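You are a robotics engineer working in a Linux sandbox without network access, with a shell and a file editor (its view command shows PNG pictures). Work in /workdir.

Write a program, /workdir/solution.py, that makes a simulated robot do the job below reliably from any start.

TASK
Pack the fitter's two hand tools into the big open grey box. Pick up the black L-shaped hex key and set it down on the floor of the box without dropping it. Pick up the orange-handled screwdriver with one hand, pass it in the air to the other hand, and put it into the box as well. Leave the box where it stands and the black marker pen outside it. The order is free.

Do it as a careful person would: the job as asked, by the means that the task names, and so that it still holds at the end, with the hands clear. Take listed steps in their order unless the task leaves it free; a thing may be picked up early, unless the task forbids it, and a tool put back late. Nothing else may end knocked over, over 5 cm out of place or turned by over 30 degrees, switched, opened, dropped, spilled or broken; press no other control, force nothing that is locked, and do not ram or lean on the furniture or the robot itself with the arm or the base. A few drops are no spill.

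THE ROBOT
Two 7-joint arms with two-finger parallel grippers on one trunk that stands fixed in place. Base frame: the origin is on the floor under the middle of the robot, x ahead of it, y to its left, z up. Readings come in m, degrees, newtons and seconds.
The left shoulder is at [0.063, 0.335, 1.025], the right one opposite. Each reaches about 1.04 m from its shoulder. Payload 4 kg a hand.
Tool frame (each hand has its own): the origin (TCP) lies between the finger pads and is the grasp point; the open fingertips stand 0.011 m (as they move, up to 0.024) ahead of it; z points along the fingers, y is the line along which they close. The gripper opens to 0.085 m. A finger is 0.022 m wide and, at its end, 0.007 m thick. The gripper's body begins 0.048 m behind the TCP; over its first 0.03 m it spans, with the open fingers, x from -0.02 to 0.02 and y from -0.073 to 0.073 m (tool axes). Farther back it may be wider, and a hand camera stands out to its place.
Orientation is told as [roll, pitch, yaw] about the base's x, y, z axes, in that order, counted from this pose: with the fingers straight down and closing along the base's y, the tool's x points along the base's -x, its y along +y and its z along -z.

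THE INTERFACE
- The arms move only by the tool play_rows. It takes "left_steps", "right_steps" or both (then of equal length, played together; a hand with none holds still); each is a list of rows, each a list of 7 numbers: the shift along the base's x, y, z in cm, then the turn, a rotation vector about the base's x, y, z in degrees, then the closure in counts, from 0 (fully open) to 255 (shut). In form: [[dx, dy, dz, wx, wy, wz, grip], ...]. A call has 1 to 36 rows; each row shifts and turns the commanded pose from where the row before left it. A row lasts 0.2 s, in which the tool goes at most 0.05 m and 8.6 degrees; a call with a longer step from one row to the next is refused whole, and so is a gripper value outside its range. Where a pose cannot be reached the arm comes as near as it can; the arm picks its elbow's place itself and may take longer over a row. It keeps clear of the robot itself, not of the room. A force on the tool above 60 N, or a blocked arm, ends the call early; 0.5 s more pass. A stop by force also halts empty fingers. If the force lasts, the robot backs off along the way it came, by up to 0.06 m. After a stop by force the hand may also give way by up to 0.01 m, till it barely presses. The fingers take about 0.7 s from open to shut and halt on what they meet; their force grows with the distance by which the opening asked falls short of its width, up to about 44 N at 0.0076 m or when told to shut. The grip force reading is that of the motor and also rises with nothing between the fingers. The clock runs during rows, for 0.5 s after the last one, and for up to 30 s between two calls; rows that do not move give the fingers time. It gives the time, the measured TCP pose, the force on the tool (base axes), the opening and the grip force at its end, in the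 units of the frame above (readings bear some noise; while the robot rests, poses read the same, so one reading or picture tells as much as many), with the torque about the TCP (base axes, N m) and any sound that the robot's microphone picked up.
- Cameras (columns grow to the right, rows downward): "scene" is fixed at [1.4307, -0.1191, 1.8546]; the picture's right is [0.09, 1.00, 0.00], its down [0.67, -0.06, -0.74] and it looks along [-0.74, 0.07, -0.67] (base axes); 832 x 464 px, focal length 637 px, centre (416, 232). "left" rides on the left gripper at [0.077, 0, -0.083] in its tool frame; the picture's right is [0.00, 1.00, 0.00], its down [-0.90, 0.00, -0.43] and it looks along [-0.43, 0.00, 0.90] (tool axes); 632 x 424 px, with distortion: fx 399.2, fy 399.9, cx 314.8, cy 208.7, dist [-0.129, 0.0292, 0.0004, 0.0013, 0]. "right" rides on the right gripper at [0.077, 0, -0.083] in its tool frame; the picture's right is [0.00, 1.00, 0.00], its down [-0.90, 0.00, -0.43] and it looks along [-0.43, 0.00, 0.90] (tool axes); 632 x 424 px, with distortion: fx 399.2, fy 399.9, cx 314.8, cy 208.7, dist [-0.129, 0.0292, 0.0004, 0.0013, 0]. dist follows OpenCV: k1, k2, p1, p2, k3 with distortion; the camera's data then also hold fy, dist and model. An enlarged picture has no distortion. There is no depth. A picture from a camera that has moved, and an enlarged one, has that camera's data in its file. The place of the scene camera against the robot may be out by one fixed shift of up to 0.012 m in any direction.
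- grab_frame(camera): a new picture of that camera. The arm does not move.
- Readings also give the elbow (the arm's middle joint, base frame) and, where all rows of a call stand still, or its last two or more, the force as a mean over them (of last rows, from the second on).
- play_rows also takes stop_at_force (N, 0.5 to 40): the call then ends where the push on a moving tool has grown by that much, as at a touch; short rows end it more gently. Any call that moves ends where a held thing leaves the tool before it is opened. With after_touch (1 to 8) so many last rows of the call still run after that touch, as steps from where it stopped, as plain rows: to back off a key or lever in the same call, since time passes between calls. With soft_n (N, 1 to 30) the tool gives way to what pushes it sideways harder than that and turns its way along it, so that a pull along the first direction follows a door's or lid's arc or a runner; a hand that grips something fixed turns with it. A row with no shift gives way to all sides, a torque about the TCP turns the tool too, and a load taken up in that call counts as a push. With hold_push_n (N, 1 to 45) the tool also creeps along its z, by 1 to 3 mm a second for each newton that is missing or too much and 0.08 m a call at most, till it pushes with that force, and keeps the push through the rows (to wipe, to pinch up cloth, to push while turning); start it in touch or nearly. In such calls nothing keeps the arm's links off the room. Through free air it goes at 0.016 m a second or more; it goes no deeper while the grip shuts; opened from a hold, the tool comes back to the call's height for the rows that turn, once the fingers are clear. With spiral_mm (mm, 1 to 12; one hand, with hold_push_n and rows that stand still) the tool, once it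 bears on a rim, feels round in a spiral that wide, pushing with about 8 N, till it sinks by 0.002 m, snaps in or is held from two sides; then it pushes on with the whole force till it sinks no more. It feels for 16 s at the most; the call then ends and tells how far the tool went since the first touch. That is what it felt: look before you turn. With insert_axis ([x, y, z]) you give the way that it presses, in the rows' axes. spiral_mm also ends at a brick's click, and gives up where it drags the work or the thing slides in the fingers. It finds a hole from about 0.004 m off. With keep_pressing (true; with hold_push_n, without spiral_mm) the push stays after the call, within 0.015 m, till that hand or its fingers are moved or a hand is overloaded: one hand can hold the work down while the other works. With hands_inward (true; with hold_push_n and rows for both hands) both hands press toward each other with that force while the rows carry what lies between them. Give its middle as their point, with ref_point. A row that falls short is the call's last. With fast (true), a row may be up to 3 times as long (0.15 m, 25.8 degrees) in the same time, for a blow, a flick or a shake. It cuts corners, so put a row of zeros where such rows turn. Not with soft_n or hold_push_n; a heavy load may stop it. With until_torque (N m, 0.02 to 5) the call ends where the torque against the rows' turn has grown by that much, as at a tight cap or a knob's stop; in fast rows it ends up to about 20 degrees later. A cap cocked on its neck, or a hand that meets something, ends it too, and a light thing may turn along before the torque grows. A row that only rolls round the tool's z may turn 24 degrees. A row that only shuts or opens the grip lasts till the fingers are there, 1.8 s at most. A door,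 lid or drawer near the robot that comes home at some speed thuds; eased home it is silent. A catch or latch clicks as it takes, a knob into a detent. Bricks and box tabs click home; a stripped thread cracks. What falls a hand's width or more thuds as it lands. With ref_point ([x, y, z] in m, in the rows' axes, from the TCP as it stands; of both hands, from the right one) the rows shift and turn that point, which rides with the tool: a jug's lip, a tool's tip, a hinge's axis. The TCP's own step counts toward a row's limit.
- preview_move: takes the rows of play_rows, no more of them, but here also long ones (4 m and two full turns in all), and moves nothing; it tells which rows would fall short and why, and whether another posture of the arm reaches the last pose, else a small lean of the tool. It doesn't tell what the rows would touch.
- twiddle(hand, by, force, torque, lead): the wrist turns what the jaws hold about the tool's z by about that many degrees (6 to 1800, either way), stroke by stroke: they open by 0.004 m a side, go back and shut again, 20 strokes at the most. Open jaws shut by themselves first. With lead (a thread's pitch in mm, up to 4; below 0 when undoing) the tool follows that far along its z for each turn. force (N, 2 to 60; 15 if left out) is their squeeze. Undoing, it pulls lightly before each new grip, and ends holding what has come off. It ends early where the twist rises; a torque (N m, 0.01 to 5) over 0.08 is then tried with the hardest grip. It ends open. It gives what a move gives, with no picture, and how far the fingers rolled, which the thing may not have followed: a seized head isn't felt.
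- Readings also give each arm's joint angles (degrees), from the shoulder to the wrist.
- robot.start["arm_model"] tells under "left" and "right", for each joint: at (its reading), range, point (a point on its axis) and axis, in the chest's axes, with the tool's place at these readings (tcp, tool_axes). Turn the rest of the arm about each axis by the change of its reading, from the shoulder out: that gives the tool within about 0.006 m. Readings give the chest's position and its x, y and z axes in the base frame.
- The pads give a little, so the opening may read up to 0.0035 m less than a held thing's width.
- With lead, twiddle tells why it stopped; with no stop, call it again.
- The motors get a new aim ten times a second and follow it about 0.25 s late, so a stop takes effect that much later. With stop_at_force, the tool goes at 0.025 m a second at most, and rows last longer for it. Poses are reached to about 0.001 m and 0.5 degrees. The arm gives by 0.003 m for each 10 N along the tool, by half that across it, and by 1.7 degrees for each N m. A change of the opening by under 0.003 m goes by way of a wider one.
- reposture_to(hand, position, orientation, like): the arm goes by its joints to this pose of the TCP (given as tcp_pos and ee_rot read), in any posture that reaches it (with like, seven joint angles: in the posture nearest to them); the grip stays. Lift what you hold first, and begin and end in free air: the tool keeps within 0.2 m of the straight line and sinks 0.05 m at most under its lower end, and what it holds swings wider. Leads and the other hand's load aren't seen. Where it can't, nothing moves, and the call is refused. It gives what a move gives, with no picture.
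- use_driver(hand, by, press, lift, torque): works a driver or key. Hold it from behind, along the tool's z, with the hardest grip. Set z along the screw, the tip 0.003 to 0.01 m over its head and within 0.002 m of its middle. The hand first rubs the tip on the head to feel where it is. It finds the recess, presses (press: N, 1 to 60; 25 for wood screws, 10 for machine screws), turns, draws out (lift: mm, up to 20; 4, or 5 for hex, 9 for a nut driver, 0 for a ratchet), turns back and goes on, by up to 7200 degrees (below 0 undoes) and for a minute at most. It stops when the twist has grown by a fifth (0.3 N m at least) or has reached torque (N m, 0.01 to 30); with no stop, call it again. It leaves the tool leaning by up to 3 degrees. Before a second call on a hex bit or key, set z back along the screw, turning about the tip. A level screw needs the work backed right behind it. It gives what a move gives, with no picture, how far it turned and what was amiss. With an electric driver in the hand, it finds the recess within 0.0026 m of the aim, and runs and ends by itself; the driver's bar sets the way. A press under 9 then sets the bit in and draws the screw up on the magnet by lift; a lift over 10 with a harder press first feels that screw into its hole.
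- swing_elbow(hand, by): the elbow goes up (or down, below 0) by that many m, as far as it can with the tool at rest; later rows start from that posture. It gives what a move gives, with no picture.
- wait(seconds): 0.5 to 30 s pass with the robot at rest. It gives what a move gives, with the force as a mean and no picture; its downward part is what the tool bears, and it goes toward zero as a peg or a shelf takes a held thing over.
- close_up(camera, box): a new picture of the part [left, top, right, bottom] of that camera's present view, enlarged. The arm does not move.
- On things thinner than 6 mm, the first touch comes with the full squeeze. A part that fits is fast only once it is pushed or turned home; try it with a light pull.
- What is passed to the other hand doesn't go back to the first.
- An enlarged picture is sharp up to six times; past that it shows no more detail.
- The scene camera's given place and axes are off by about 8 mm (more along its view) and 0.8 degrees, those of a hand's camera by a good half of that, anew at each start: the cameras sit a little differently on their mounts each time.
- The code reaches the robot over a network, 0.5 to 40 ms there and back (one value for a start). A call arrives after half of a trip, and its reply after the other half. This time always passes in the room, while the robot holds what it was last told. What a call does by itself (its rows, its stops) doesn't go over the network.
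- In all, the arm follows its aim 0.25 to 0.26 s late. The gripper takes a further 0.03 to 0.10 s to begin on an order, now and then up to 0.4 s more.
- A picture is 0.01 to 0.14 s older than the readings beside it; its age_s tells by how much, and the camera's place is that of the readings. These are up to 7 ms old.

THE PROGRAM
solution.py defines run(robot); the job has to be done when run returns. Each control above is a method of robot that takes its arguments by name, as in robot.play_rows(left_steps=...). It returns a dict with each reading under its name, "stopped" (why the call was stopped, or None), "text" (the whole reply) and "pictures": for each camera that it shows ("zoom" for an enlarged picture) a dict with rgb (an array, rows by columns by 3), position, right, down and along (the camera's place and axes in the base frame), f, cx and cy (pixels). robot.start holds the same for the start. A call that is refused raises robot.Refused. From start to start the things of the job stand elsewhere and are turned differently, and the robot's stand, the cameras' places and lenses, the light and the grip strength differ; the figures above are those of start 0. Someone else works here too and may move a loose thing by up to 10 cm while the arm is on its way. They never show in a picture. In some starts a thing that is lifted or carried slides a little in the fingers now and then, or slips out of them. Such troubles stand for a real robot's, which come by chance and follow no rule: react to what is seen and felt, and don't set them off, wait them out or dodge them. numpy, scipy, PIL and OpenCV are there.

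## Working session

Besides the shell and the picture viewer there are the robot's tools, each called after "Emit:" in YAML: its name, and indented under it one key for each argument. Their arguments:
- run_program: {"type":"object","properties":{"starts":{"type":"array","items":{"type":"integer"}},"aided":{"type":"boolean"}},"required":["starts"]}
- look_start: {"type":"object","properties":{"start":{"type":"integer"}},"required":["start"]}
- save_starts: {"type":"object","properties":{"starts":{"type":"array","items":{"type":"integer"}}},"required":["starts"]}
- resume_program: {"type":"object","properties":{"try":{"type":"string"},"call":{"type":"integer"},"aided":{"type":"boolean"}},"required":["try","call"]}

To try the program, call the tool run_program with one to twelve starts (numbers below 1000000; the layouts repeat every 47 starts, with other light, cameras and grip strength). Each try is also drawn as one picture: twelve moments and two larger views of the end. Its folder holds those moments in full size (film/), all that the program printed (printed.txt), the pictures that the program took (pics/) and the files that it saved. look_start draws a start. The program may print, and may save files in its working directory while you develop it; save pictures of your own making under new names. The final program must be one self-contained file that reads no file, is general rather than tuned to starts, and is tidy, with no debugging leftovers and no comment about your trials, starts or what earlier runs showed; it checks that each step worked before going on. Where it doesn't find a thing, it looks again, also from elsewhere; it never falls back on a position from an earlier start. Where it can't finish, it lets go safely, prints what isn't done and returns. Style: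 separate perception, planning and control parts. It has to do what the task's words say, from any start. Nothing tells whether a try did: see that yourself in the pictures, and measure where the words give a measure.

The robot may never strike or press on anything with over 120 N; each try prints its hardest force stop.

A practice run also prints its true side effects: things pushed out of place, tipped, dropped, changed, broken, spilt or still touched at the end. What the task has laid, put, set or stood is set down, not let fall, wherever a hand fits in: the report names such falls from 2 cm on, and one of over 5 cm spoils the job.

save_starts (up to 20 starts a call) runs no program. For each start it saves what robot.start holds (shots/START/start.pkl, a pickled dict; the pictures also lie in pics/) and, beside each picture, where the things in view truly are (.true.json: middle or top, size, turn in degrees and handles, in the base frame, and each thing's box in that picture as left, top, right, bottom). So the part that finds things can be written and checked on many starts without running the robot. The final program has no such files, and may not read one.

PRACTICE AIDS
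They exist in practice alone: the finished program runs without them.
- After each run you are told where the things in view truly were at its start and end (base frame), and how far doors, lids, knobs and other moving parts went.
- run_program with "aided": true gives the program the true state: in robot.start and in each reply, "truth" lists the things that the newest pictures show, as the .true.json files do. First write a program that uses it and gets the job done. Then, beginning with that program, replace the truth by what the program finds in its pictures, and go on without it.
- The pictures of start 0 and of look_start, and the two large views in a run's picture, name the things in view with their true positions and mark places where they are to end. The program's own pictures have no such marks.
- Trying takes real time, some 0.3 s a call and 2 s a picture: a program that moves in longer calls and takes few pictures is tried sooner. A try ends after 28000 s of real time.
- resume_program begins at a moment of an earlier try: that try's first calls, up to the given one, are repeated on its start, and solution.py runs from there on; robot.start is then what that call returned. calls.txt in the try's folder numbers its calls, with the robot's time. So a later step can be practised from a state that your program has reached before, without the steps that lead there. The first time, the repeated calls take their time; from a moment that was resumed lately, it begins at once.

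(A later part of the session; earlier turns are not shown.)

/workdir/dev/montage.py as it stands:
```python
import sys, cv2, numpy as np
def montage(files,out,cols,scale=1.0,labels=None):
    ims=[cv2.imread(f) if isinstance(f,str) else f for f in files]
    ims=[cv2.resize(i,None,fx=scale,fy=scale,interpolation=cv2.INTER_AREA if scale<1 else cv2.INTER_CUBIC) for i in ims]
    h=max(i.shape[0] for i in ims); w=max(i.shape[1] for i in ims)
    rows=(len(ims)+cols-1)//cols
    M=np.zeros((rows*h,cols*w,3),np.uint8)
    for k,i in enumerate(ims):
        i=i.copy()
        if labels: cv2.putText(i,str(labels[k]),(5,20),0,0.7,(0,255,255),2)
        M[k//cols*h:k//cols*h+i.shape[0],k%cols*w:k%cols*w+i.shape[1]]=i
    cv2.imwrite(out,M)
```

View /workdir/dev/m0.png

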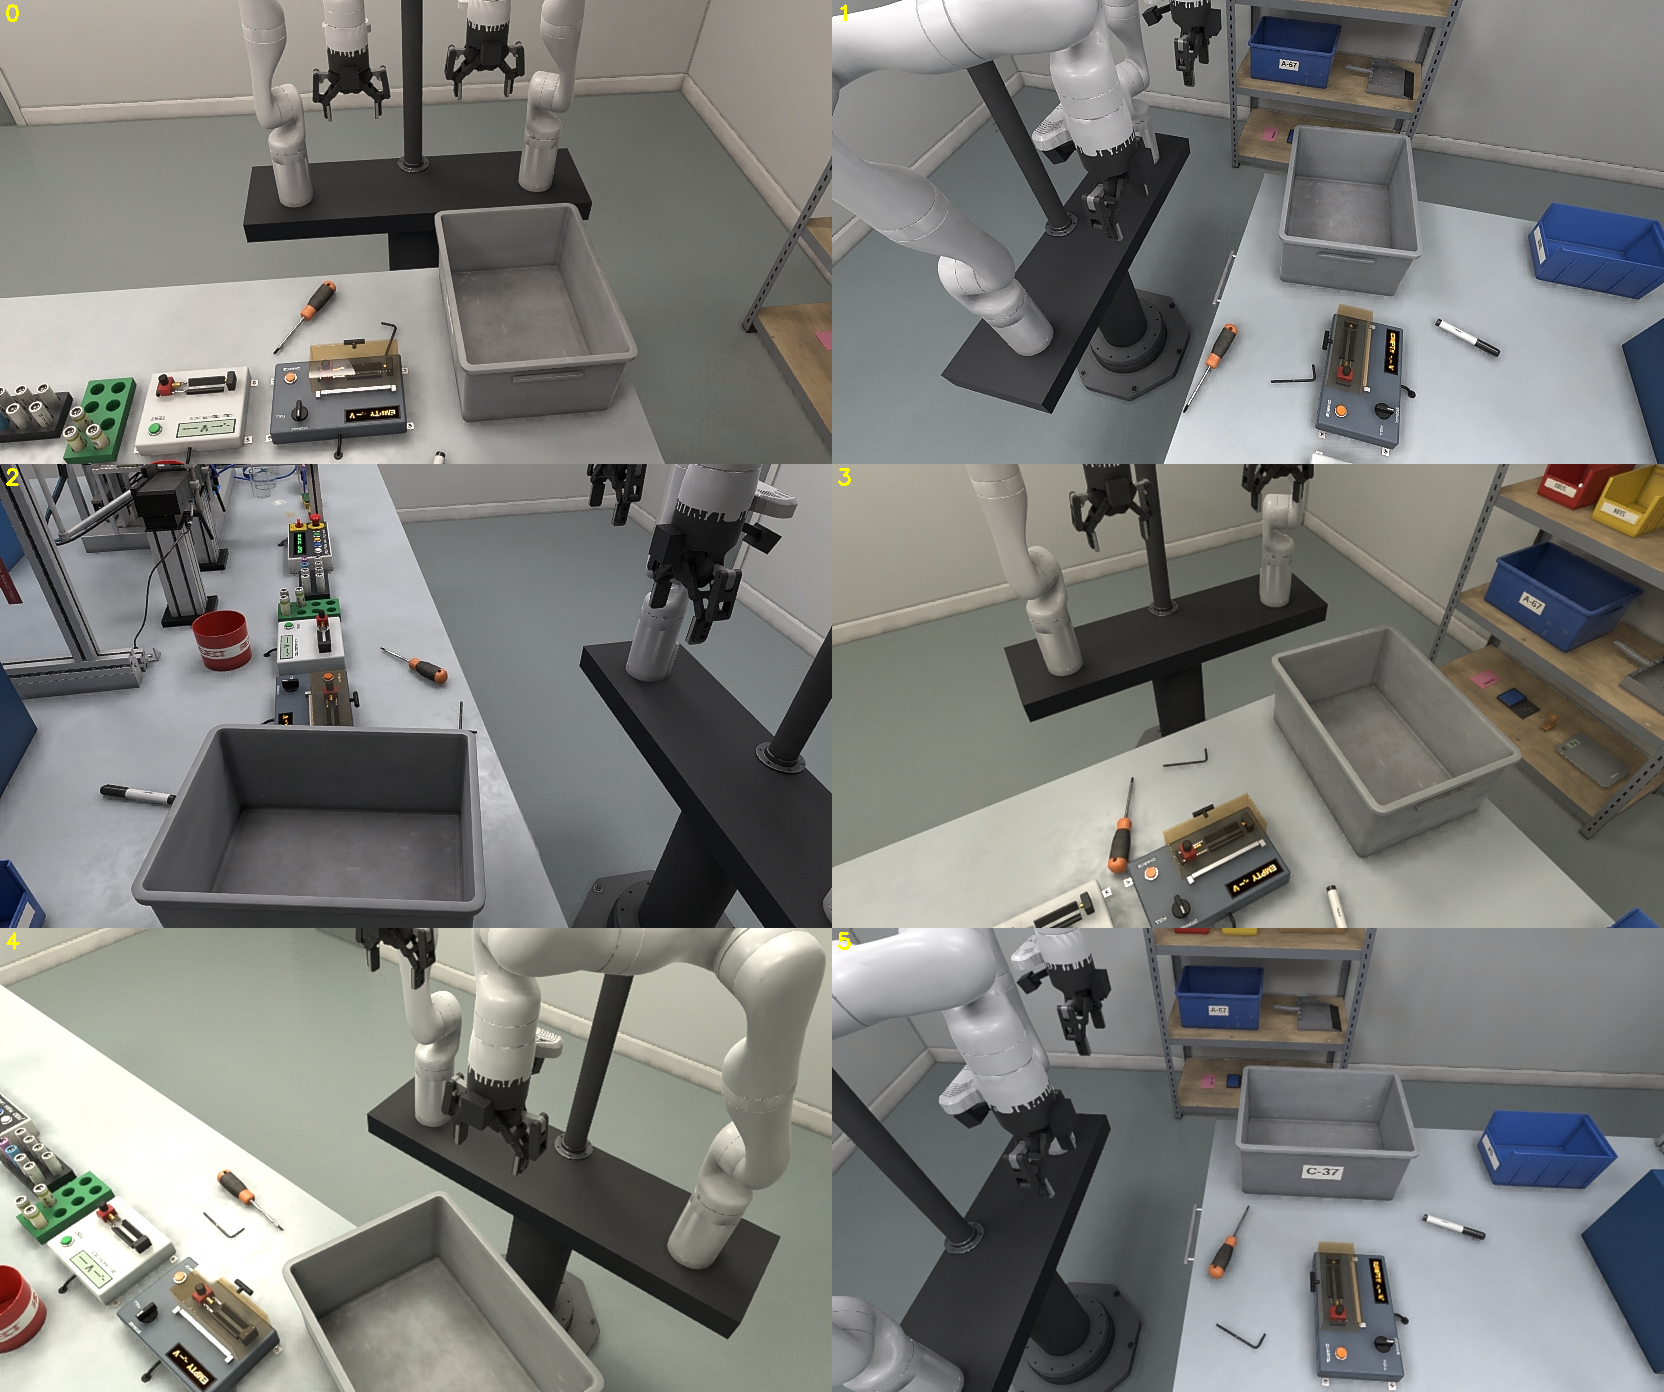

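View /workdir/dev/m6.png

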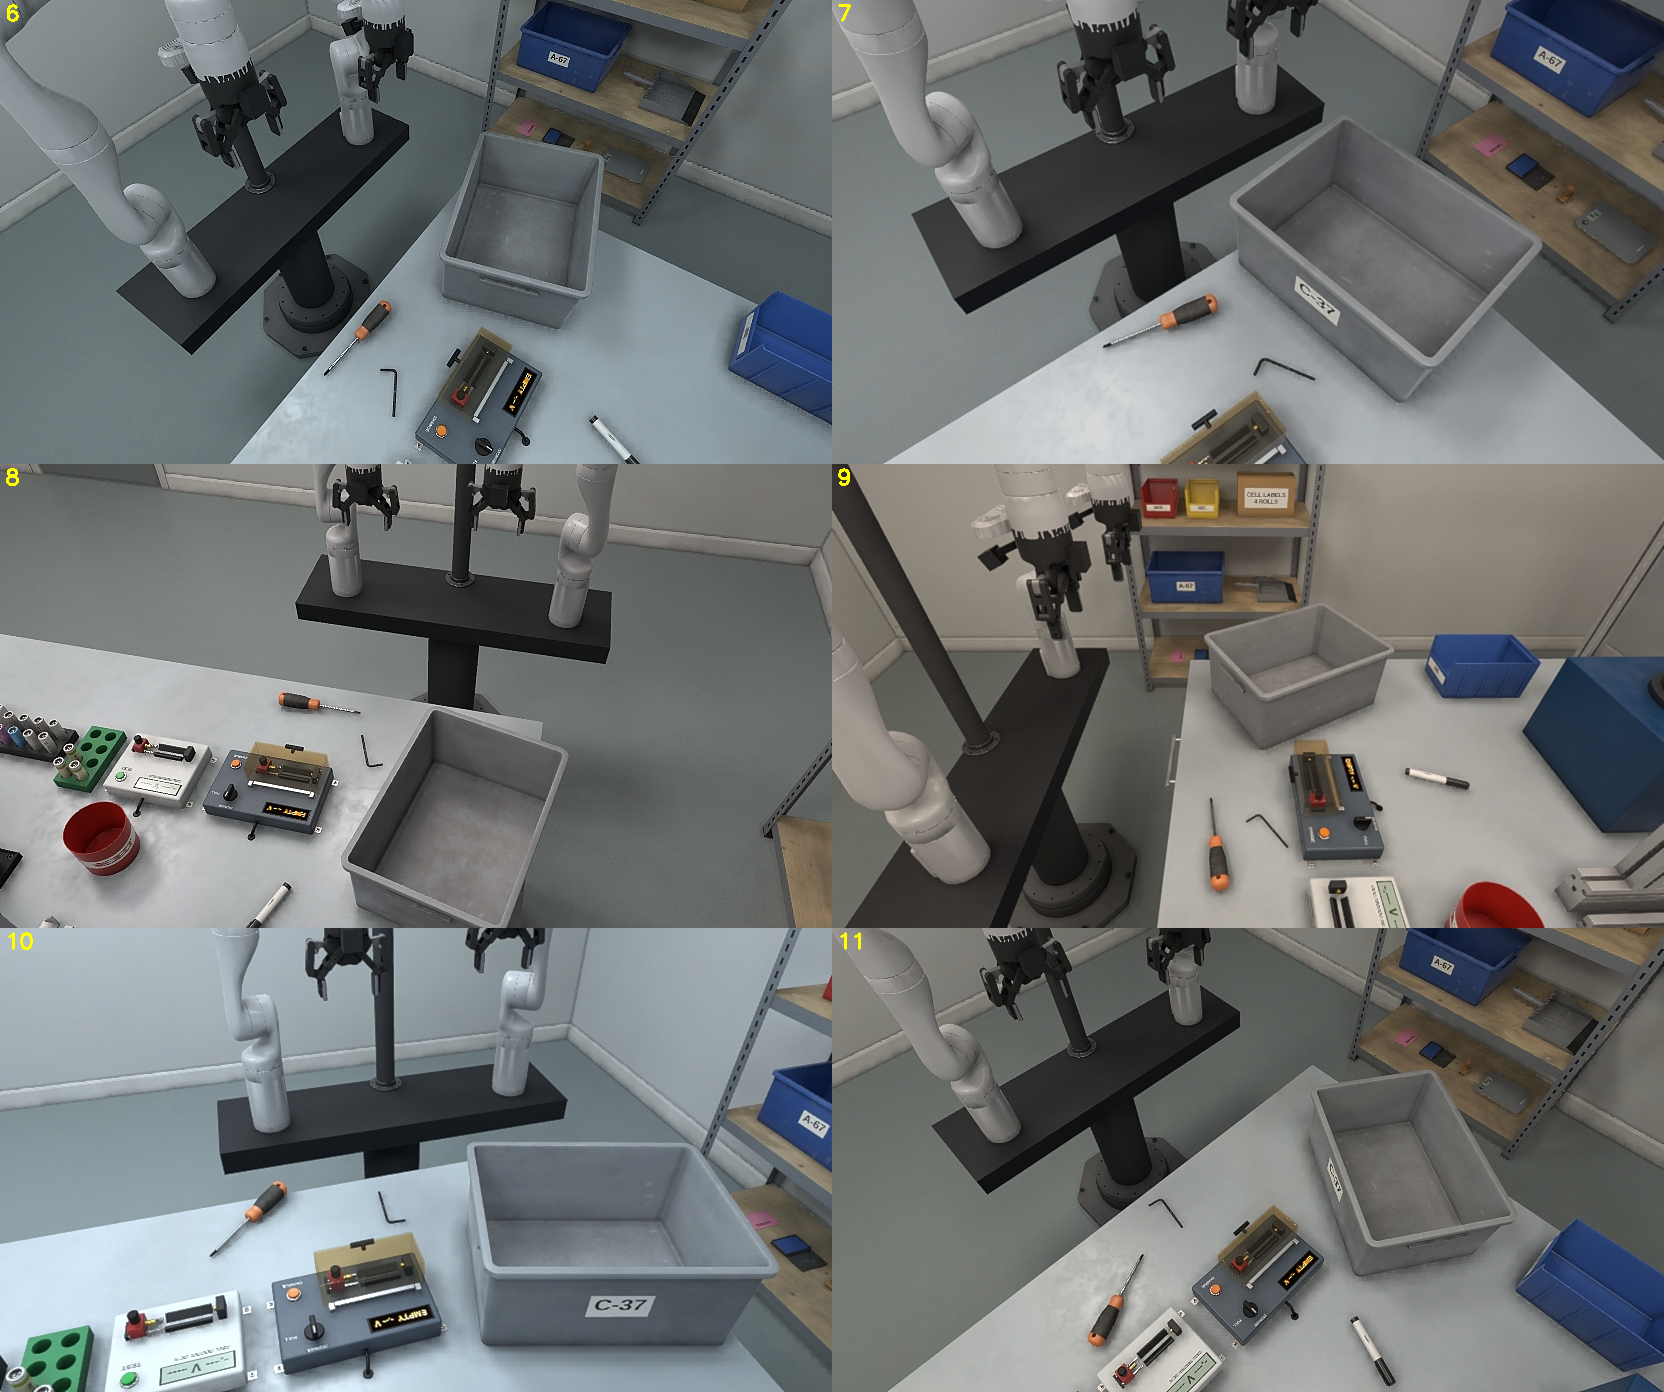

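View /workdir/dev/m12.png

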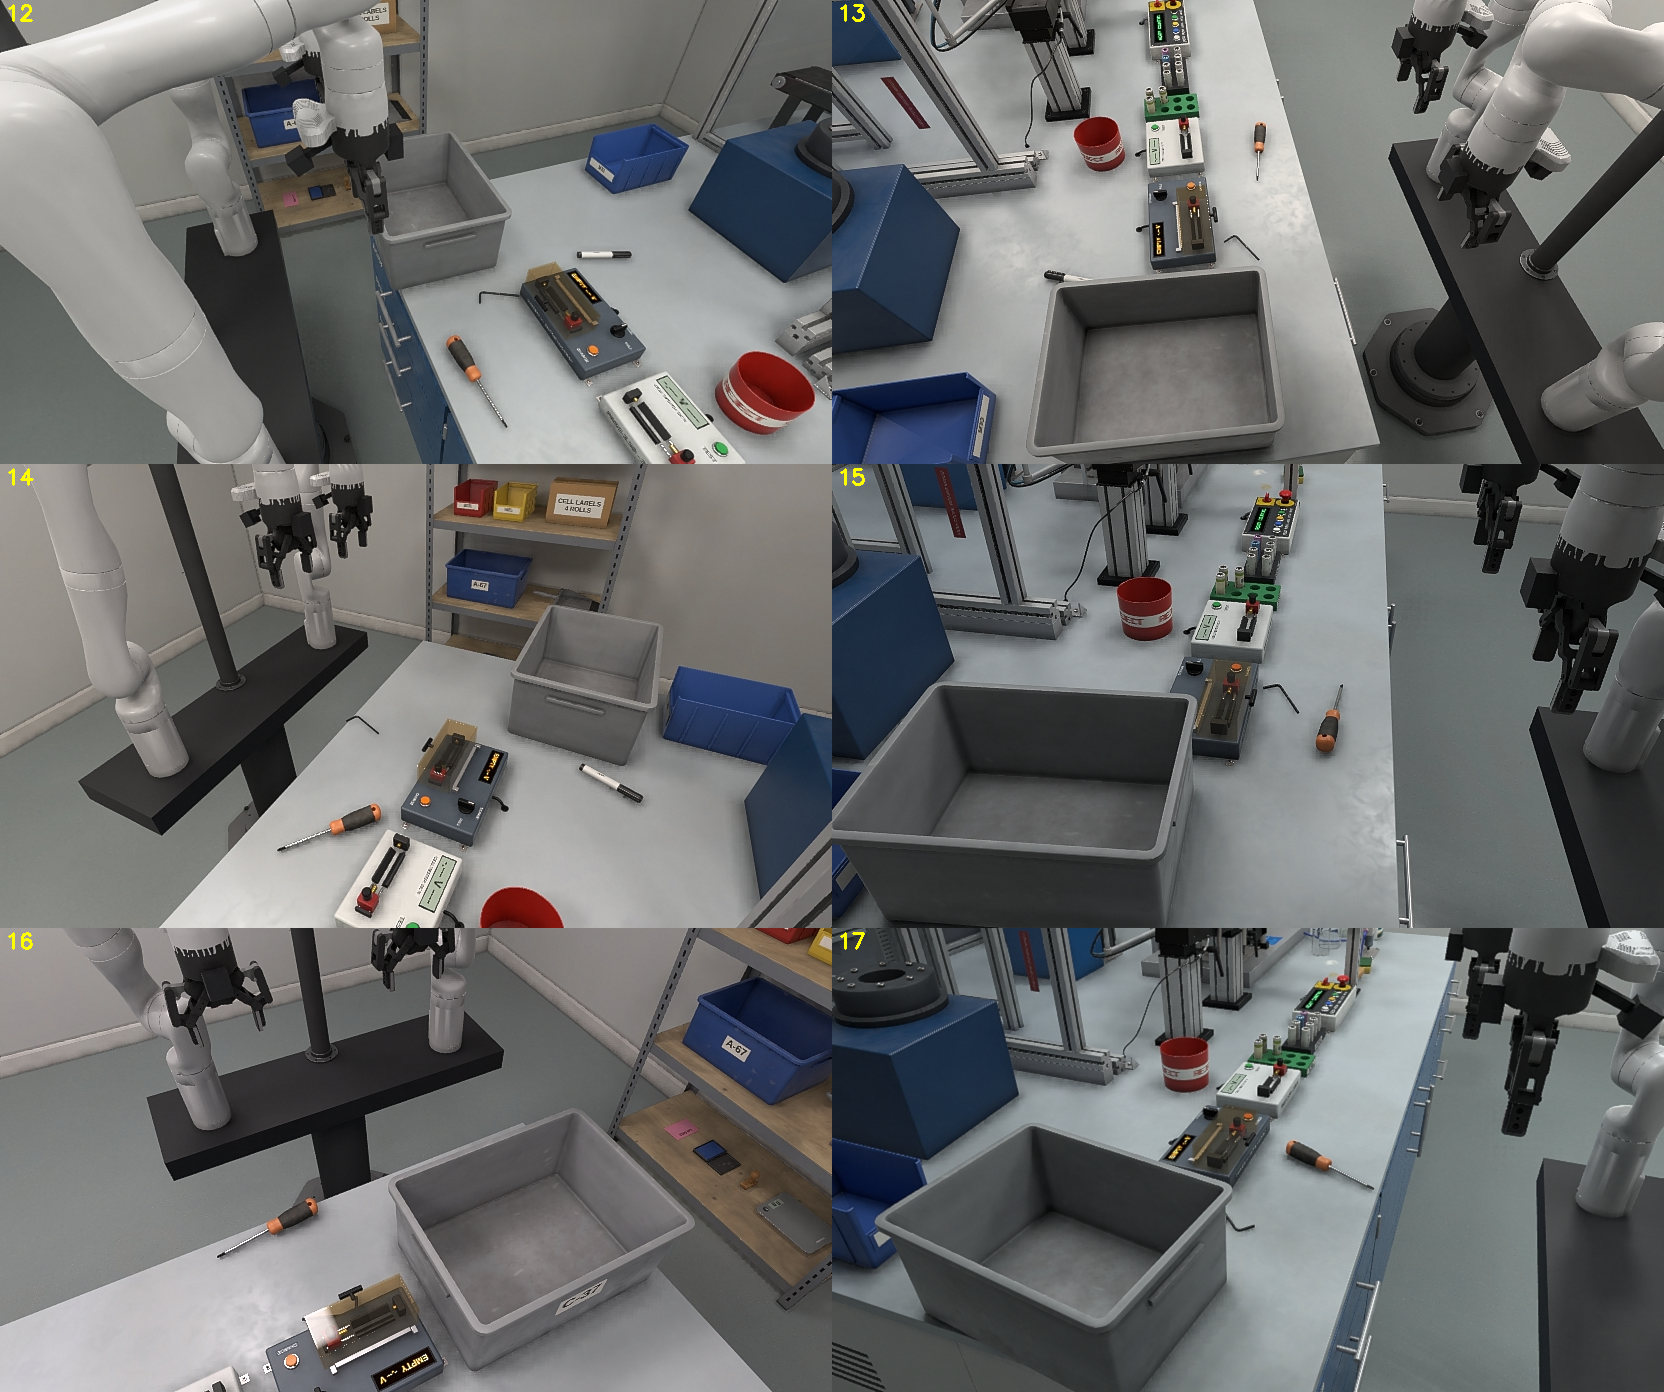

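```bash
cd /workdir; python3 -c "
import sys; sys.path.insert(0,'dev')
from montage import *
r=list(range(1,13))
montage([f'shots/{i}/pics/000_right.png' for i in r],f'dev/mr.png',3,0.9,r)
montage([f'shots/{i}/pics/000_left.png' for i in r],f'dev/ml.png',3,0.9,r)
import pickle
for i in range(20):
    s=pickle.load(open(f'shots/{i}/start.pkl','rb'))
    p=s['pictures']['right']; q=s['pictures']['left']
    print(i,s['left_ee_rot'],s['right_ee_rot'],s['left_joint angles'],s['right_joint angles'],p['f'],p['dist'],q['f'],s['pictures']['scene']['f'], p['position']-s['right_tcp_pos'],p['along'])
"
```

```text
0 [0.0, 0.0, 0.0] [0.0, 0.0, 0.0] [28.7, 11.2, -11.5, 63.0, 2.3, 106.0, 140.7] [29.0, 3.3, -3.1, 80.2, 0.2, 96.5, 147.9] 399.2 [-0.129   0.0292  0.0004  0.0013  0.    ] 399.2 637.4 [-0.0765 -0.0008  0.083 ] [ 4.295e-01 -9.000e-04 -9.031e-01]
1 [0.0, 0.0, 0.0] [0.0, 0.0, 0.0] [24.6, 6.8, -11.1, 69.1, 1.4, 104.2, 144.8] [114.3, -10.7, 88.2, 76.9, 11.0, 103.2, 156.4] 399.2 [-0.129   0.0292  0.0004  0.0013  0.    ] 399.2 433.8 [-0.0779  0.      0.0832] [ 0.4289 -0.0025 -0.9034]
2 [0.0, 0.0, 0.0] [0.0, 0.0, 0.0] [34.7, 8.5, -2.0, 74.3, 0.3, 97.2, 143.4] [48.1, -1.7, 19.8, 78.9, 0.6, 102.7, 151.8] 399.2 [-0.129   0.0292  0.0004  0.0013  0.    ] 399.2 560.6 [-0.077  -0.0009  0.0833] [ 4.306e-01  3.000e-04 -9.025e-01]
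3 [0.0, 0.0, 0.0] [0.0, 0.0, 0.0] [32.1, 7.5, -2.9, 67.3, 0.4, 105.2, 145.1] [43.2, -1.5, 14.9, 80.2, 0.4, 101.3, 151.8] 399.2 [-0.129   0.0292  0.0004  0.0013  0.    ] 399.2 494.7 [-0.0763 -0.0003  0.0833] [ 0.4304 -0.0012 -0.9026]
4 [0.0, 0.0, 0.0] [0.0, 0.0, 0.0] [28.8, 24.9, -10.5, 52.0, 4.5, 103.4, 142.7] [83.4, -15.5, 41.7, 78.0, 11.2, 113.3, 141.7] 399.2 [-0.129   0.0292  0.0004  0.0013  0.    ] 399.2 591.4 [-0.0761 -0.0007  0.0833] [ 4.309e-01  7.000e-04 -9.024e-01]
5 [0.0, 0.0, 0.0] [0.0, 0.0, 0.0] [35.7, 1.2, 6.4, 75.2, -0.1, 103.6, 150.7] [34.7, 7.7, -1.2, 75.2, 0.2, 97.1, 144.2] 399.2 [-0.129   0.0292  0.0004  0.0013  0.    ] 399.2 428.9 [-0.0765 -0.0008  0.0833] [ 0.4291 -0.0012 -0.9033]
6 [0.0, 0.0, 0.0] [0.0, 0.0, 0.0] [31.7, 6.1, -3.0, 77.1, 0.3, 96.8, 145.4] [27.2, 0.9, -0.9, 70.2, 0.0, 108.9, 151.9] 399.2 [-0.129   0.0292  0.0004  0.0013  0.    ] 399.2 442.7 [-0.0769  0.0011  0.0833] [ 4.293e-01  4.000e-04 -9.032e-01]
7 [0.0, -0.2, 0.0] [0.0, 0.0, 0.0] [39.5, 5.9, 5.8, 77.3, -0.5, 96.7, 146.3] [34.4, 7.1, -0.9, 76.0, 0.1, 97.0, 144.8] 399.2 [-0.129   0.0292  0.0004  0.0013  0.    ] 399.2 565.0 [-0.0767 -0.0008  0.0832] [ 4.295e-01  7.000e-04 -9.031e-01]
8 [0.0, 0.0, 0.0] [0.0, 0.0, 0.0] [33.6, 6.7, -0.6, 69.6, 0.1, 103.7, 145.9] [13.5, 2.4, -18.2, 81.3, 0.8, 96.4, 148.4] 399.2 [-0.129   0.0292  0.0004  0.0013  0.    ] 399.2 637.4 [-0.0768 -0.001   0.083 ] [ 4.307e-01  9.000e-04 -9.025e-01]
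9 [0.0, 0.0, 0.0] [0.0, 0.0, 0.0] [27.6, 7.6, -9.3, 75.5, 1.3, 97.0, 143.3] [29.4, 0.8, 0.2, 76.6, 0.0, 102.6, 150.8] 399.2 [-0.129   0.0292  0.0004  0.0013  0.    ] 399.2 411.8 [-0.0768  0.001   0.0832] [ 4.306e-01  1.000e-04 -9.026e-01]
10 [0.0, 0.0, 0.0] [0.0, 0.0, 0.0] [33.8, 6.8, -0.6, 70.9, 0.1, 102.3, 145.6] [13.5, 2.4, -18.2, 81.2, 0.8, 96.4, 148.4] 399.2 [-0.129   0.0292  0.0004  0.0013  0.    ] 399.2 562.8 [-0.0777 -0.0005  0.0834] [ 4.315e-01  2.000e-04 -9.021e-01]
11 [0.0, 0.0, 0.0] [0.0, 0.0, 0.0] [36.9, 9.0, 0.2, 73.7, 0.0, 97.3, 143.3] [39.3, -0.8, 11.6, 73.9, 0.2, 106.9, 152.4] 399.2 [-0.129   0.0292  0.0004  0.0013  0.    ] 399.2 496.0 [-0.0773  0.0007  0.0831] [ 4.317e-01 -3.000e-04 -9.020e-01]
12 [0.0, 0.0, 0.0] [0.0, 0.0, 0.0] [14.0, 3.3, -18.9, 80.4, 1.1, 96.5, 147.3] [39.1, -1.1, 10.8, 79.6, 0.2, 101.5, 151.8] 399.2 [-0.129   0.0292  0.0004  0.0013  0.    ] 399.2 428.5 [-0.0766  0.0006  0.083 ] [ 4.300e-01  9.000e-04 -9.028e-01]
13 [0.0, 0.0, 0.0] [0.0, 0.0, 0.0] [36.4, 7.6, 1.0, 75.3, -0.1, 97.1, 144.5] [30.7, 3.2, -0.8, 75.8, 0.0, 101.0, 148.5] 399.2 [-0.129   0.0292  0.0004  0.0013  0.    ] 399.2 474.0 [-0.0774  0.0007  0.0834] [ 4.305e-01 -3.000e-04 -9.026e-01]
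14 [0.0, 0.0, 0.0] [0.0, 0.0, 0.0] [29.1, 3.7, -3.4, 79.8, 0.2, 96.5, 147.5] [35.4, 9.8, -2.0, 68.6, 0.3, 101.6, 142.7] 399.2 [-0.129   0.0292  0.0004  0.0013  0.    ] 399.2 435.4 [-0.0774 -0.0006  0.0831] [ 4.308e-01  1.000e-04 -9.025e-01]
15 [0.0, 0.0, 0.0] [0.0, 0.0, 0.0] [42.4, 13.2, 3.1, 68.3, -0.7, 98.5, 140.4] [-36.0, 13.7, -68.4, 76.6, 12.9, 98.1, 150.1] 399.2 [-0.129   0.0292  0.0004  0.0013  0.    ] 399.2 637.4 [-0.0776 -0.0006  0.0833] [ 4.310e-01 -1.000e-04 -9.023e-01]
16 [0.0, 0.0, 0.0] [0.0, 0.0, 0.0] [40.0, 13.1, 0.0, 68.6, 0.0, 98.4, 140.0] [-52.7, 17.5, -88.7, 79.9, 17.8, 99.2, 146.9] 399.2 [-0.129   0.0292  0.0004  0.0013  0.    ] 399.2 527.9 [-0.0769  0.0007  0.0831] [ 4.311e-01  3.000e-04 -9.023e-01]
17 [0.0, 0.1, 0.0] [0.0, 0.0, 0.0] [81.6, -8.5, 47.0, 82.1, 6.3, 103.7, 146.6] [35.8, 9.9, -2.1, 72.5, 0.4, 97.5, 142.2] 399.2 [-0.129   0.0292  0.0004  0.0013  0.    ] 399.2 627.2 [-0.077   0.0006  0.0833] [ 4.295e-01 -1.000e-04 -9.031e-01]
18 [0.0, 0.0, 0.0] [0.0, 0.0, 0.0] [32.1, 8.4, -4.4, 69.5, 0.7, 102.2, 143.7] [30.5, 3.5, -0.5, 70.2, 0.0, 106.2, 149.0] 399.2 [-0.129   0.0292  0.0004  0.0013  0.    ] 399.2 456.7 [-0.076  -0.0007  0.0831] [ 0.4301  0.0015 -0.9028]
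19 [0.0, 0.0, 0.0] [0.0, 0.0, 0.0] [-19.6, 12.3, -50.0, 74.1, 9.5, 97.8, 151.6] [35.5, 10.5, -3.1, 71.9, 0.6, 97.6, 141.5] 399.2 [-0.129   0.0292  0.0004  0.0013  0.    ] 399.2 570.0 [-0.076  -0.0002  0.0831] [ 0.4294 -0.0013 -0.9031]
```

View /workdir/dev/mr.png

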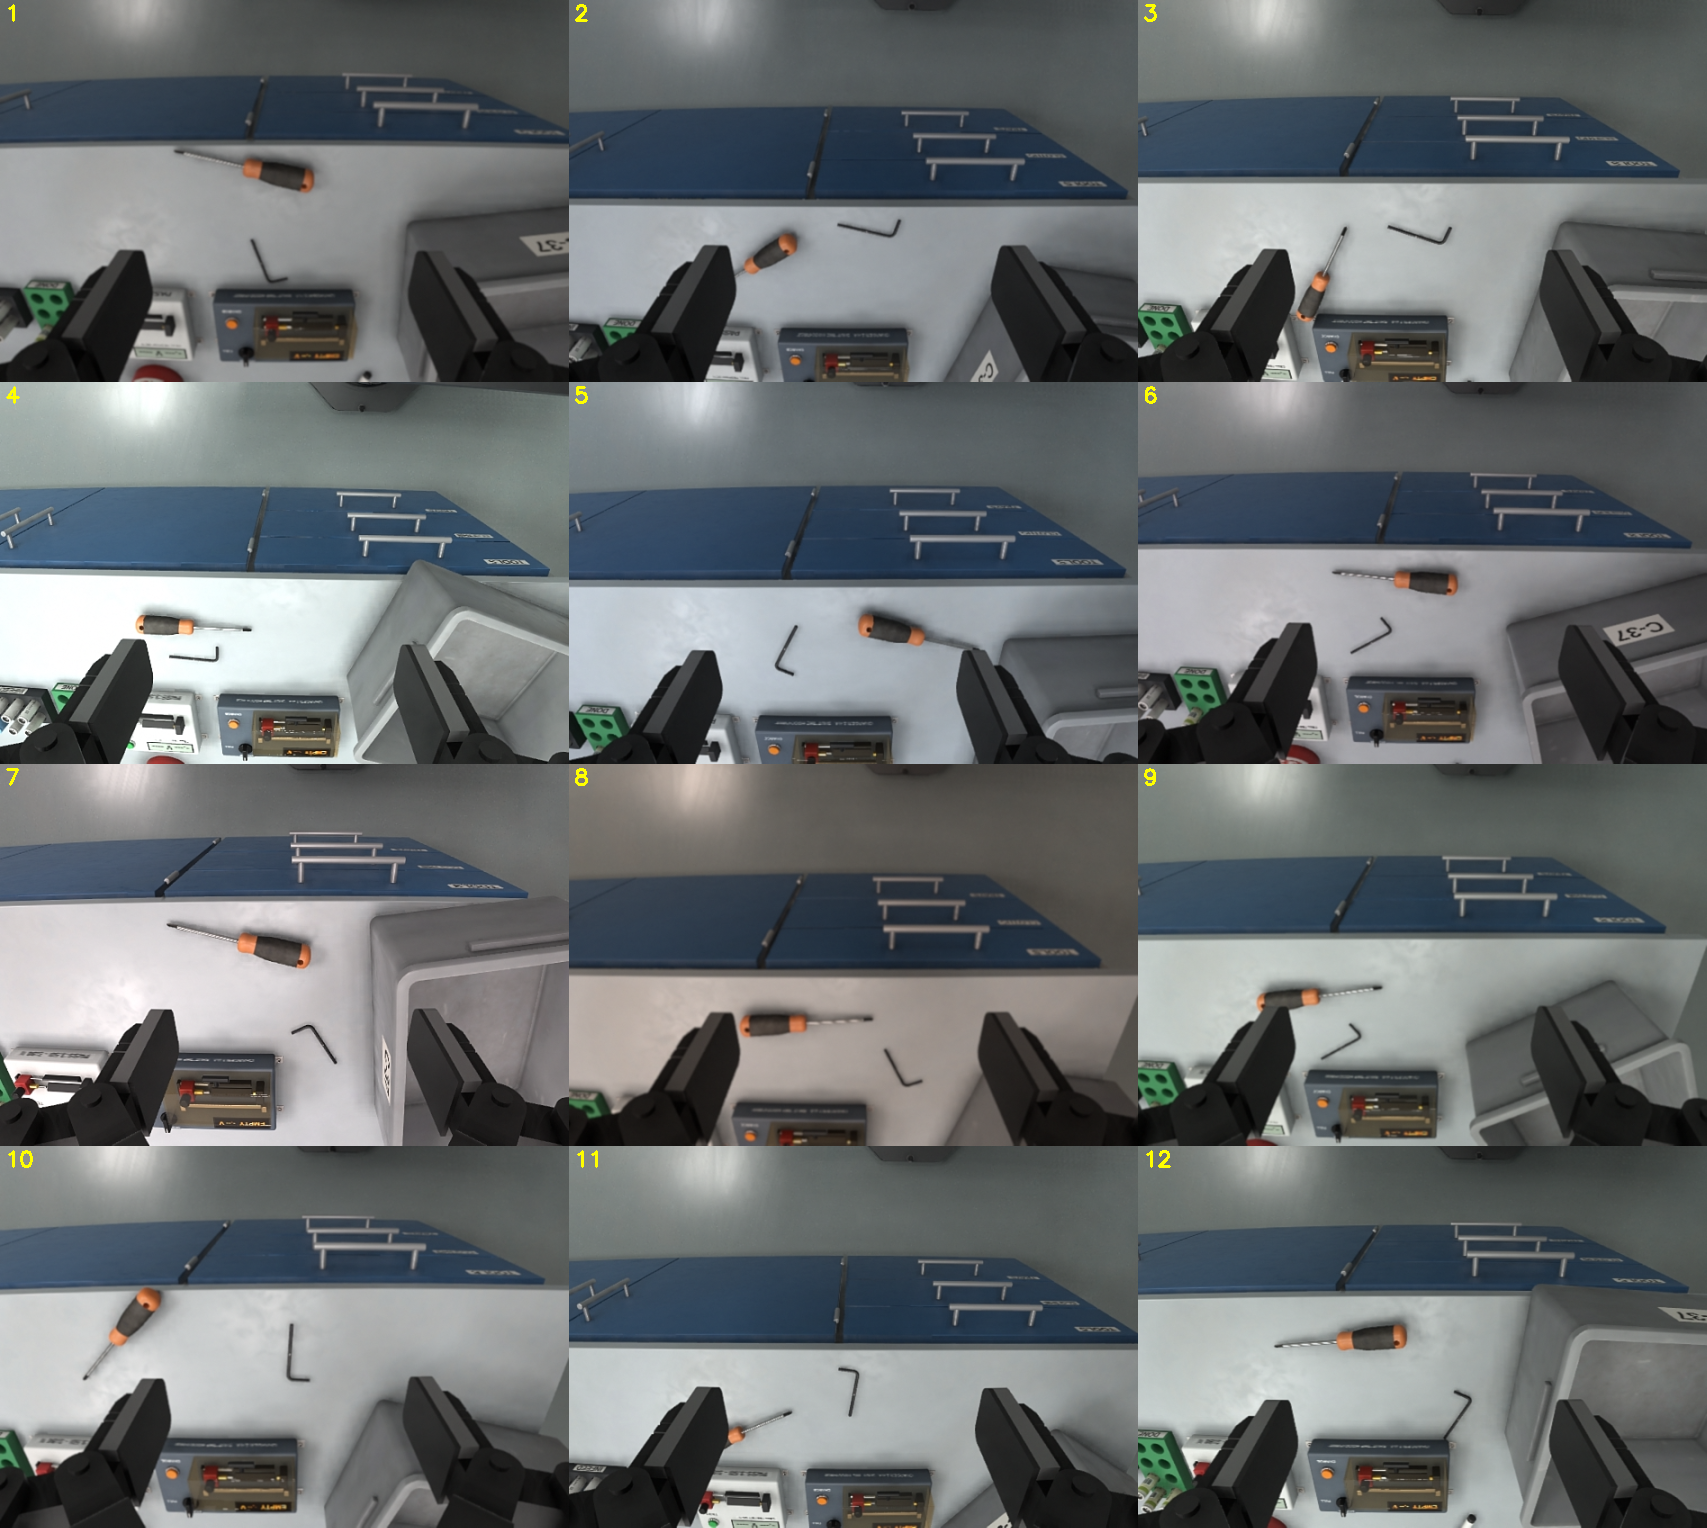

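```bash
cd /workdir; cat > dev/base.py <<'E'
import numpy as np, cv2, pickle, time, os, sys
from scipy.spatial.transform import Rotation as Rot
R0=np.diag([-1.,1,-1])
def rpy2R(r): return Rot.from_euler('xyz',r,degrees=True).as_matrix()@R0
def R2rpy(R): return Rot.from_matrix(R@R0).as_euler('xyz',degrees=True)
class B:
    def __init__(s,robot):
        s.r=robot; s.last=robot.start; s.grip={'left':0,'right':0}; s.log=[]
    def pose(s,h): return np.array(s.last[h+'_tcp_pos']),rpy2R(s.last[h+'_ee_rot'])
    def rows(s,h,p,R,step=0.04,ang=8):
        p0,Ra=s.pose(h); d=np.array(p)-p0; w=Rot.from_matrix(R@Ra.T).as_rotvec(degrees=True)
        n=int(max(1,np.ceil(np.linalg.norm(d)/step),np.ceil(np.linalg.norm(w)/ang)))
        return [list(map(float,[*(d*100/n),*(w/n),s.grip[h]]))]*n
    def go(s,h,p,R,step=0.04,ang=8,show=False,**k):
        rows=s.rows(h,p,R,step,ang)
        for i in range(0,len(rows),36):
            t=time.time()
            s.last=s.r.play_rows(**{h+'_steps':rows[i:i+36]},**k)
            if s.last['stopped']: break
        pp,RR=s.pose(h)
        print('go',h,np.round(p,4),'err mm',np.round((pp-p)*1000,1),'deg',np.round(Rot.from_matrix(RR@R.T).magnitude()*57.3,2),s.last['stopped'],s.last[h+'_joint angles'],'t',s.last['t'],list(s.last.get('pictures',{})),round(time.time()-t,2))
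        if show: print(s.last['text'])
        s.rec()
        return s.last
    def rec(s,tag=''):
        s.log.append((tag,{k:v for k,v in s.last.items()}))
    def setgrip(s,h,g):
        s.grip[h]=g; s.last=s.r.play_rows(**{h+'_steps':[[0,0,0,0,0,0,g]]}); s.rec()
        print('grip',h,g,s.last[h+'_finger_gap'],s.last[h+'_grip_force'],s.last['t'])
    def snap(s,cam,tag='',box=None):
        r=s.r.grab_frame(camera=cam) if box is None else s.r.close_up(camera=cam,box=[int(b) for b in box])
        rr=dict(s.last); rr.update(r); s.log.append((tag,rr)); return r
    def save(s,name='log.pkl'): pickle.dump(s.log,open(name,'wb'))
def proj(pic,P):
    d=np.atleast_2d(P)-pic['position']; x=d@pic['right']/(d@pic['along']); y=d@pic['down']/(d@pic['along'])
    if 'dist' in pic and pic['dist'] is not None:
        k1,k2,p1,p2,k3=pic['dist']; r2=x*x+y*y; g=1+k1*r2+k2*r2*r2+k3*r2**3
        x,y=x*g+2*p1*x*y+p2*(r2+2*x*x),y*g+p1*(r2+2*y*y)+2*p2*x*y
    return np.c_[x*pic['f']+pic['cx'],y*pic.get('fy',pic['f'])+pic['cy']]
E
cat > dev/ex1.py <<'E'
def run(robot):
    b=B(robot); print(os.getcwd(), os.path.exists('/workdir/dev/base.py'), [m for m in dir(robot) if not m.startswith('_')])
    sc=robot.start['pictures']['scene']
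    p,R=b.pose('left'); b.go('left',[0.35,0.42,1.25],R,show=True)
    P=np.array([0.55,-0.2,1.0])
    v=P-sc['position']; v/=np.linalg.norm(v)
    rt=np.cross(v,[0,0,1]); rt/=np.linalg.norm(rt); dn=np.cross(v,rt)
    def shots(tag):
        p,R=b.pose('right')
        for nm,off,half in (('all',-0.14,0.22),('tip',-0.05,0.10)):
            c=proj(sc,p+R[:,2]*off)[0]; hp=half*sc['f']/np.linalg.norm(p-sc['position'])
            r=b.snap('scene',tag+nm,[max(0,c[0]-hp),max(0,c[1]-hp),c[0]+hp,c[1]+hp])
        return r
    z=dn
    x=v; Ra=np.c_[x,np.cross(z,x),z]
    print(R2rpy(Ra))
    r=robot.preview_move(right_steps=b.rows('right',P,Ra)); print(r['text'], list(r))
    b.go('right',P,Ra); r=shots('front0'); print(r['text'],list(r),{k:(v if k!='rgb' else v.shape) for k,v in r['pictures']['zoom'].items()})
    for g in (128,190,255):
        b.setgrip('right',g); shots('front%d'%g)
    Rb=Ra@Rot.from_euler('z',90,degrees=True).as_matrix()
    r=robot.preview_move(right_steps=b.rows('right',P,Rb)); print(r['text'])
    Rc=Ra@Rot.from_euler('z',-90,degrees=True).as_matrix()
    r=robot.preview_move(right_steps=b.rows('right',P,Rc)); print(r['text'])
    b.go('right',P,Rb); shots('side255')
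    b.setgrip('right',0); shots('side0')
    b.go('right',P,Ra);b.go('right',P,Rc); shots('sideb0')
    r=robot.preview_move(left_steps=[[60,-10,-30,0,0,0,0]]); print(r['text'],{k:v for k,v in r.items() if k not in('text',)})
    for g in (30,60,90,120,150,180,200,215,225,235,245,255):
        b.setgrip('left',g)
    r=b.snap('left','closed'); print(r['text'],list(r))
    b.save()
E
cat dev/base.py dev/ex1.py > solution.py
```

```text
(no output)
```

Emit:
run_program:
  starts: [0]
  aided: true

```text
start 0: the program ran to its end; ended at 35 s after 40 calls; force stops 0; side effects: none; picture: runs/002_start0/film.png
truly, at the start (base frame, m): hex key middle [0.62, -0.122, 0.802], turned 160.0 degrees; grey tote middle [0.631, 0.15, 0.89], turned 0.0 degrees; cross screwdriver middle [0.55, -0.283, 0.815], turned -34.0 degrees
truly, at the end (base frame, m): hex key middle [0.62, -0.122, 0.802], turned 160.0 degrees; grey tote middle [0.631, 0.15, 0.89], turned 0.0 degrees; cross screwdriver middle [0.55, -0.283, 0.815], turned -34.0 degrees; amber charger hood middle [0.718, -0.177, 0.873], turned to -0.0 degrees (shut 0.0, open 80.0); red charger probe middle [0.718, -0.229, 0.856], slid to 0.0 (shut 0.0, open 0.013); charger contact pin middle [0.718, -0.121, 0.854], slid to -0.0 (shut 0.0, open 0.004); orange charge button middle [0.72, -0.298, 0.845], slid to -0.0 (shut 0.0, open 0.003); black charge dial middle [0.797, -0.278, 0.849], turned to 0.0 degrees (shut 0.0, open 90.0); red tester probe middle [0.722, -0.52, 0.856], slid to 0.0 (shut 0.0, open 0.013); top left drawer middle [0.601, 0.028, 0.647], slid to 0.0 (shut 0.0, open 0.38); green test button middle [0.803, -0.528, 0.845], slid to -0.0 (shut 0.0, open 0.003)
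truly, parts that move: amber charger hood turns from 0 (shut) to 80 (open) degrees: -0 at the start, -0 to -0 on the way, -0 at the end; red charger probe slides from 0 (shut) to 13 (open) mm: 0 at the start, 0 to 0 on the way, 0 at the end; orange charge button slides from 0 (shut) to 3 (open) mm: -0 at the start, -0 to -0 on the way, -0 at the end; black charge dial turns from 0 (shut) to 90 (open) degrees: 0 at the start, 0 to 0 on the way, 0 at the end; red tester probe slides from 0 (shut) to 13 (open) mm: 0 at the start, 0 to 0 on the way, 0 at the end; top left drawer slides from 0 (shut) to 380 (open) mm: 0 at the start, 0 to 0 on the way, 0 at the end; green test button slides from 0 (shut) to 3 (open) mm: -0 at the start, -0 to -0 on the way, -0 at the end; charger contact pin slides from 0 (shut) to 4 (open) mm: -0 at the start, -0 to -0 on the way, -0 at the end
last pose from here) {'stopped': None, 'left hand would fall short': 'row 1 (row 1: joint 6, 7 at its end (1 is at the shoulder); short by 0.286 m and 0.0 degrees; no clear posture reaches the last pose from here)', 'truth': [{'name': 'hex key', 'centre': [0.62, -0.122, 0.802], 'size': [0.095, 0.036, 0.005], 'yaw': 160.0, 'tilt': 0, 'foot_top_z': [0.8, 0.805], 'handles': [[0.634, -0.111, 0.802]]}, {'name': 'grey tote', 'centre': [0.631, 0.15, 0.89], 'size': [0.4, 0.3, 0.18], 'yaw': 0.0, 'tilt': 0, 'foot_top_z': [0.8, 0.98]}, {'name': 'cross screwdriver', 'centre': [0.55, -0.283, 0.815], 'size': [0.204, 0.034, 0.031], 'yaw': -34.0, 'tilt': 0, 'foot_top_z': [0.8, 0.831], 'handles': [[0.503, -0.251, 0.815]]}, {'name': 'amber charger hood', 'centre': [0.718, -0.177, 0.873], 'handles': [[0.67, -0.177, 0.872]], 'moves': 'turns', 'axis': [0.0, 1.0, 0.0], 'pivot': [0.762, -0.177, 0.845], 'now': -0.0, 'shut_open':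 [0.0, 80.0]}, {'name': 'red charger probe', 'centre': [0.718, -0.229, 0.856], 'handles': [[0.718, -0.23, 0.873]], 'moves': 'slides', 'axis': [0.0, 1.0, 0.0], 'now': 0.0, 'shut_open': [0.0, 0.013]}, {'name': 'orange charge button', 'centre': [0.72, -0.298, 0.845], 'handles': [[0.72, -0.298, 0.849]], 'moves': 'slides', 'axis': [0.0, 0.0, -1.0], 'now': -0.0, 'shut_open': [0.0, 0.003]}, {'name': 'black charge dial', 'centre': [0.797, -0.278, 0.849], 'handles': [[0.797, -0.278, 0.855]], 'moves': 'turns', 'axis': [0.0, 0.0, -1.0], 'pivot': [0.797, -0.278, 0.84], 'now': 0.0, 'shut_open': [0.0, 90.0]}, {'name': 'red tester probe', 'centre': [0.722, -0.52, 0.856], 'handles': [[0.722, -0.521, 0.873]], 'moves': 'slides', 'axis': [0.0, 1.0, 0.0], 'now': 0.0, 'shut_open': [0.0, 0.013]}, {'name': 'top left drawer', 'centre': [0.601, 0.028, 0.647], 'handles': [[0.385, 0.028, 0.695]], 'moves': 'slides', 'axis': [-1.0, 0.0, 0.0], 'now': 0.0, 'shut_open': [0.0, 0.38]}, {'name': 'green test button', 'centre': [0.803, -0.528, 0.845], 'handles': [[0.803, -0.528, 0.849]], 'moves': 'slides', 'axis': [0.0, 0.0, -1.0], 'now': -0.0, 'shut_open': [0.0, 0.003]}], 'pictures': {}}
grip left 30 0.0754 0.1 24.4
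grip left 60 0.0652 0.0 25.3
grip left 90 0.0555 0.0 26.2
grip left 120 0.0451 0.1 27.2
grip left 150 0.0352 0.1 28.1
grip left 180 0.0255 0.0 29.0
grip left 200 0.0182 0.0 29.9
grip left 215 0.0134 0.0 30.8
grip left 225 0.0105 0.1 32.0
grip left 235 0.0063 0.1 33.3
grip left 245 0.0023 0.1 34.5
grip left 255 0.0 35.4 35.2
taken ['stopped', 'text', 'taken', 'truth', 'pictures']
```

```bash
cd /workdir; ls runs/002_start0 runs/002_start0/pics | head -60; cut -c1-700 runs/002_start0/printed.txt | head -70; cat runs/002_start0/calls.txt | cut -c1-150 | head -8
```

```text
runs/002_start0:
calls.txt
film
film.png
log.pkl
pics
printed.txt
solution.py

runs/002_start0/pics:
000_left.json
000_left.png
000_right.json
000_right.png
000_scene.json
000_scene.png
005_zoom.json
005_zoom.png
006_zoom.json
006_zoom.png
008_zoom.json
008_zoom.png
009_zoom.json
009_zoom.png
011_zoom.json
011_zoom.png
012_zoom.json
012_zoom.png
015_zoom.json
015_zoom.png
016_zoom.json
016_zoom.png
020_zoom.json
020_zoom.png
021_zoom.json
021_zoom.png
023_zoom.json
023_zoom.png
024_zoom.json
024_zoom.png
028_zoom.json
028_zoom.png
029_zoom.json
029_zoom.png
046_left.json
046_left.png
/workdir/runs/002_start0 True ['Refused', 'start']
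go left [0.35 0.42 1.25] err mm [ 0.8 -1.7  1. ] deg 0.0 None [-77.3, 23.5, -102.8, 65.5, 26.0, 117.5, 166.1] t 5.4 [] 3.19
t: 5.4
left_tcp_pos: [0.3508, 0.4183, 1.251]
left_ee_rot: [0.0, 0.0, 0.0]
left_wrist_force: [0.2, 0.1, -0.4]
left_moment: [-0.01, 0.03, 0.02]
left_finger_gap: 0.0852
left_grip_force: 0.0
left_joint angles: [-77.3, 23.5, -102.8, 65.5, 26.0, 117.5, 166.1]
left_elbow: [0.0857, 0.4925, 1.413]
right_tcp_pos: [0.3445, -0.1512, 1.1711]
right_ee_rot: [0.0, 0.0, 0.0]
right_wrist_force: [0.5, -1.5, -0.4]
right_moment: [0.0, -0.01, 0.02]
right_finger_gap: 0.0853
right_grip_force: 0.1
right_joint angles: [29.0, 3.3, -3.2, 80.2, 0.2, 96.5, 147.9]
right_elbow: [0.0827, -0.3232, 1.4431]
left joints allow a turn about the tool's z of: [10.0, -360.0]
chest position: [-0.0001, -0.0001, 1.0247]
chest axes: [[1.0, 0.0, 0.0], [0.0, 1.0, 0.0], [0.0, 0.0, 1.0]]
[ 3.97569335e-16 -4.40180041e+01  5.24838966e+00]
every row is in reach ['stopped', 'text', 'every row is in reach', 'truth', 'pictures']
go right [ 0.55 -0.2   1.  ] err mm [0.9 1.3 0.5] deg 0.37 None [45.8, 9.9, 27.8, 124.3, 52.4, 7.1, 115.3] t 8.0 [] 1.32
4.51 times; it has an f, cx and cy of its own ['stopped', 'text', '4.51 times; it has an f, cx and cy of its own', 'truth', 'pictures'] {'position': array([ 1.4307, -0.1191,  1.8546]), 'right': array([0.0889, 0.996 , 0.    ]), 'down': array([ 0.6676, -0.0596, -0.7422]), 'along': array([-0.7392,  0.066 , -0.6702]), 'f': 2871.5, 'cx': 803.4, 'cy': 229.7, 'age_s': 0.056, 'rgb': (464, 832, 3)}
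grip right 128 0.0422 0.1 9.3
grip right 190 0.0221 0.0 10.3
grip right 255 0.0001 34.7 11.3
every row is in reach
every row is in reach
go right [ 0.55 -0.2   1.  ] err mm [-0.8 -1.9  0.6] deg 0.4 None [62.0, 11.2, 47.3, 125.4, 19.0, 4.1, 58.1] t 14.2 [] 2.33
grip right 0 0.0852 0.0 15.6
go right [ 0.55 -0.2   1.  ] err mm [0.5 0.5 0.7] deg 0.1 None [46.5, 9.8, 28.5, 124.8, 57.3, 6.9, 110.1] t 18.6 [] 1.78
go right [ 0.55 -0.2   1.  ] err mm [ 0.2  0.7 -0.1] deg 0.41 None [-28.9, 20.8, -64.0, 122.3, 87.3, 33.0, 176.0] t 22.7 [] 2.55
left hand would fall short: row 1 (row 1: joint 6, 7 at its end (1 is at the shoulder); short by 0.286 m and 0.0 degrees; no clear posture reaches the last pose from here) {'stopped': None, 'left hand would fall short': 'row 1 (row 1: joint 6, 7 at its end (1 is at the shoulder); short by 0.286 m and 0.0 degrees; no clear posture reaches the last pose from here)', 'truth': [{'name': 'hex key', 'centre': [0.62, -0.122, 0.802], 'size': [0.095, 0.036, 0.005], 'yaw': 160.0, 'tilt': 0, 'foot_top_z': [0.8, 0.805], 'handles': [[0.634, -0.111, 0.802]]}, {'name': 'grey tote', 'centre': [0.631, 0.15, 0.89], 'size': [0.4, 0.3, 0.18], 'yaw': 0.0, 'tilt': 0, 'foot_top_z': [0.8, 0.98]}, {'name': 'cross sc
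grip left 30 0.0754 0.1 24.4
grip left 60 0.0652 0.0 25.3
grip left 90 0.0555 0.0 26.2
grip left 120 0.0451 0.1 27.2
grip left 150 0.0352 0.1 28.1
grip left 180 0.0255 0.0 29.0
grip left 200 0.0182 0.0 29.9
grip left 215 0.0134 0.0 30.8
grip left 225 0.0105 0.1 32.0
grip left 235 0.0063 0.1 33.3
grip left 245 0.0023 0.1 34.5
grip left 255 0.0 35.4 35.2
taken ['stopped', 'text', 'taken', 'truth', 'pictures']
1 5.4 s play_rows
2 5.4 s preview_move
3 8.0 s play_rows
4 8.0 s close_up
5 8.0 s close_up
6 9.3 s play_rows
7 9.3 s close_up
8 9.4 s close_up
```

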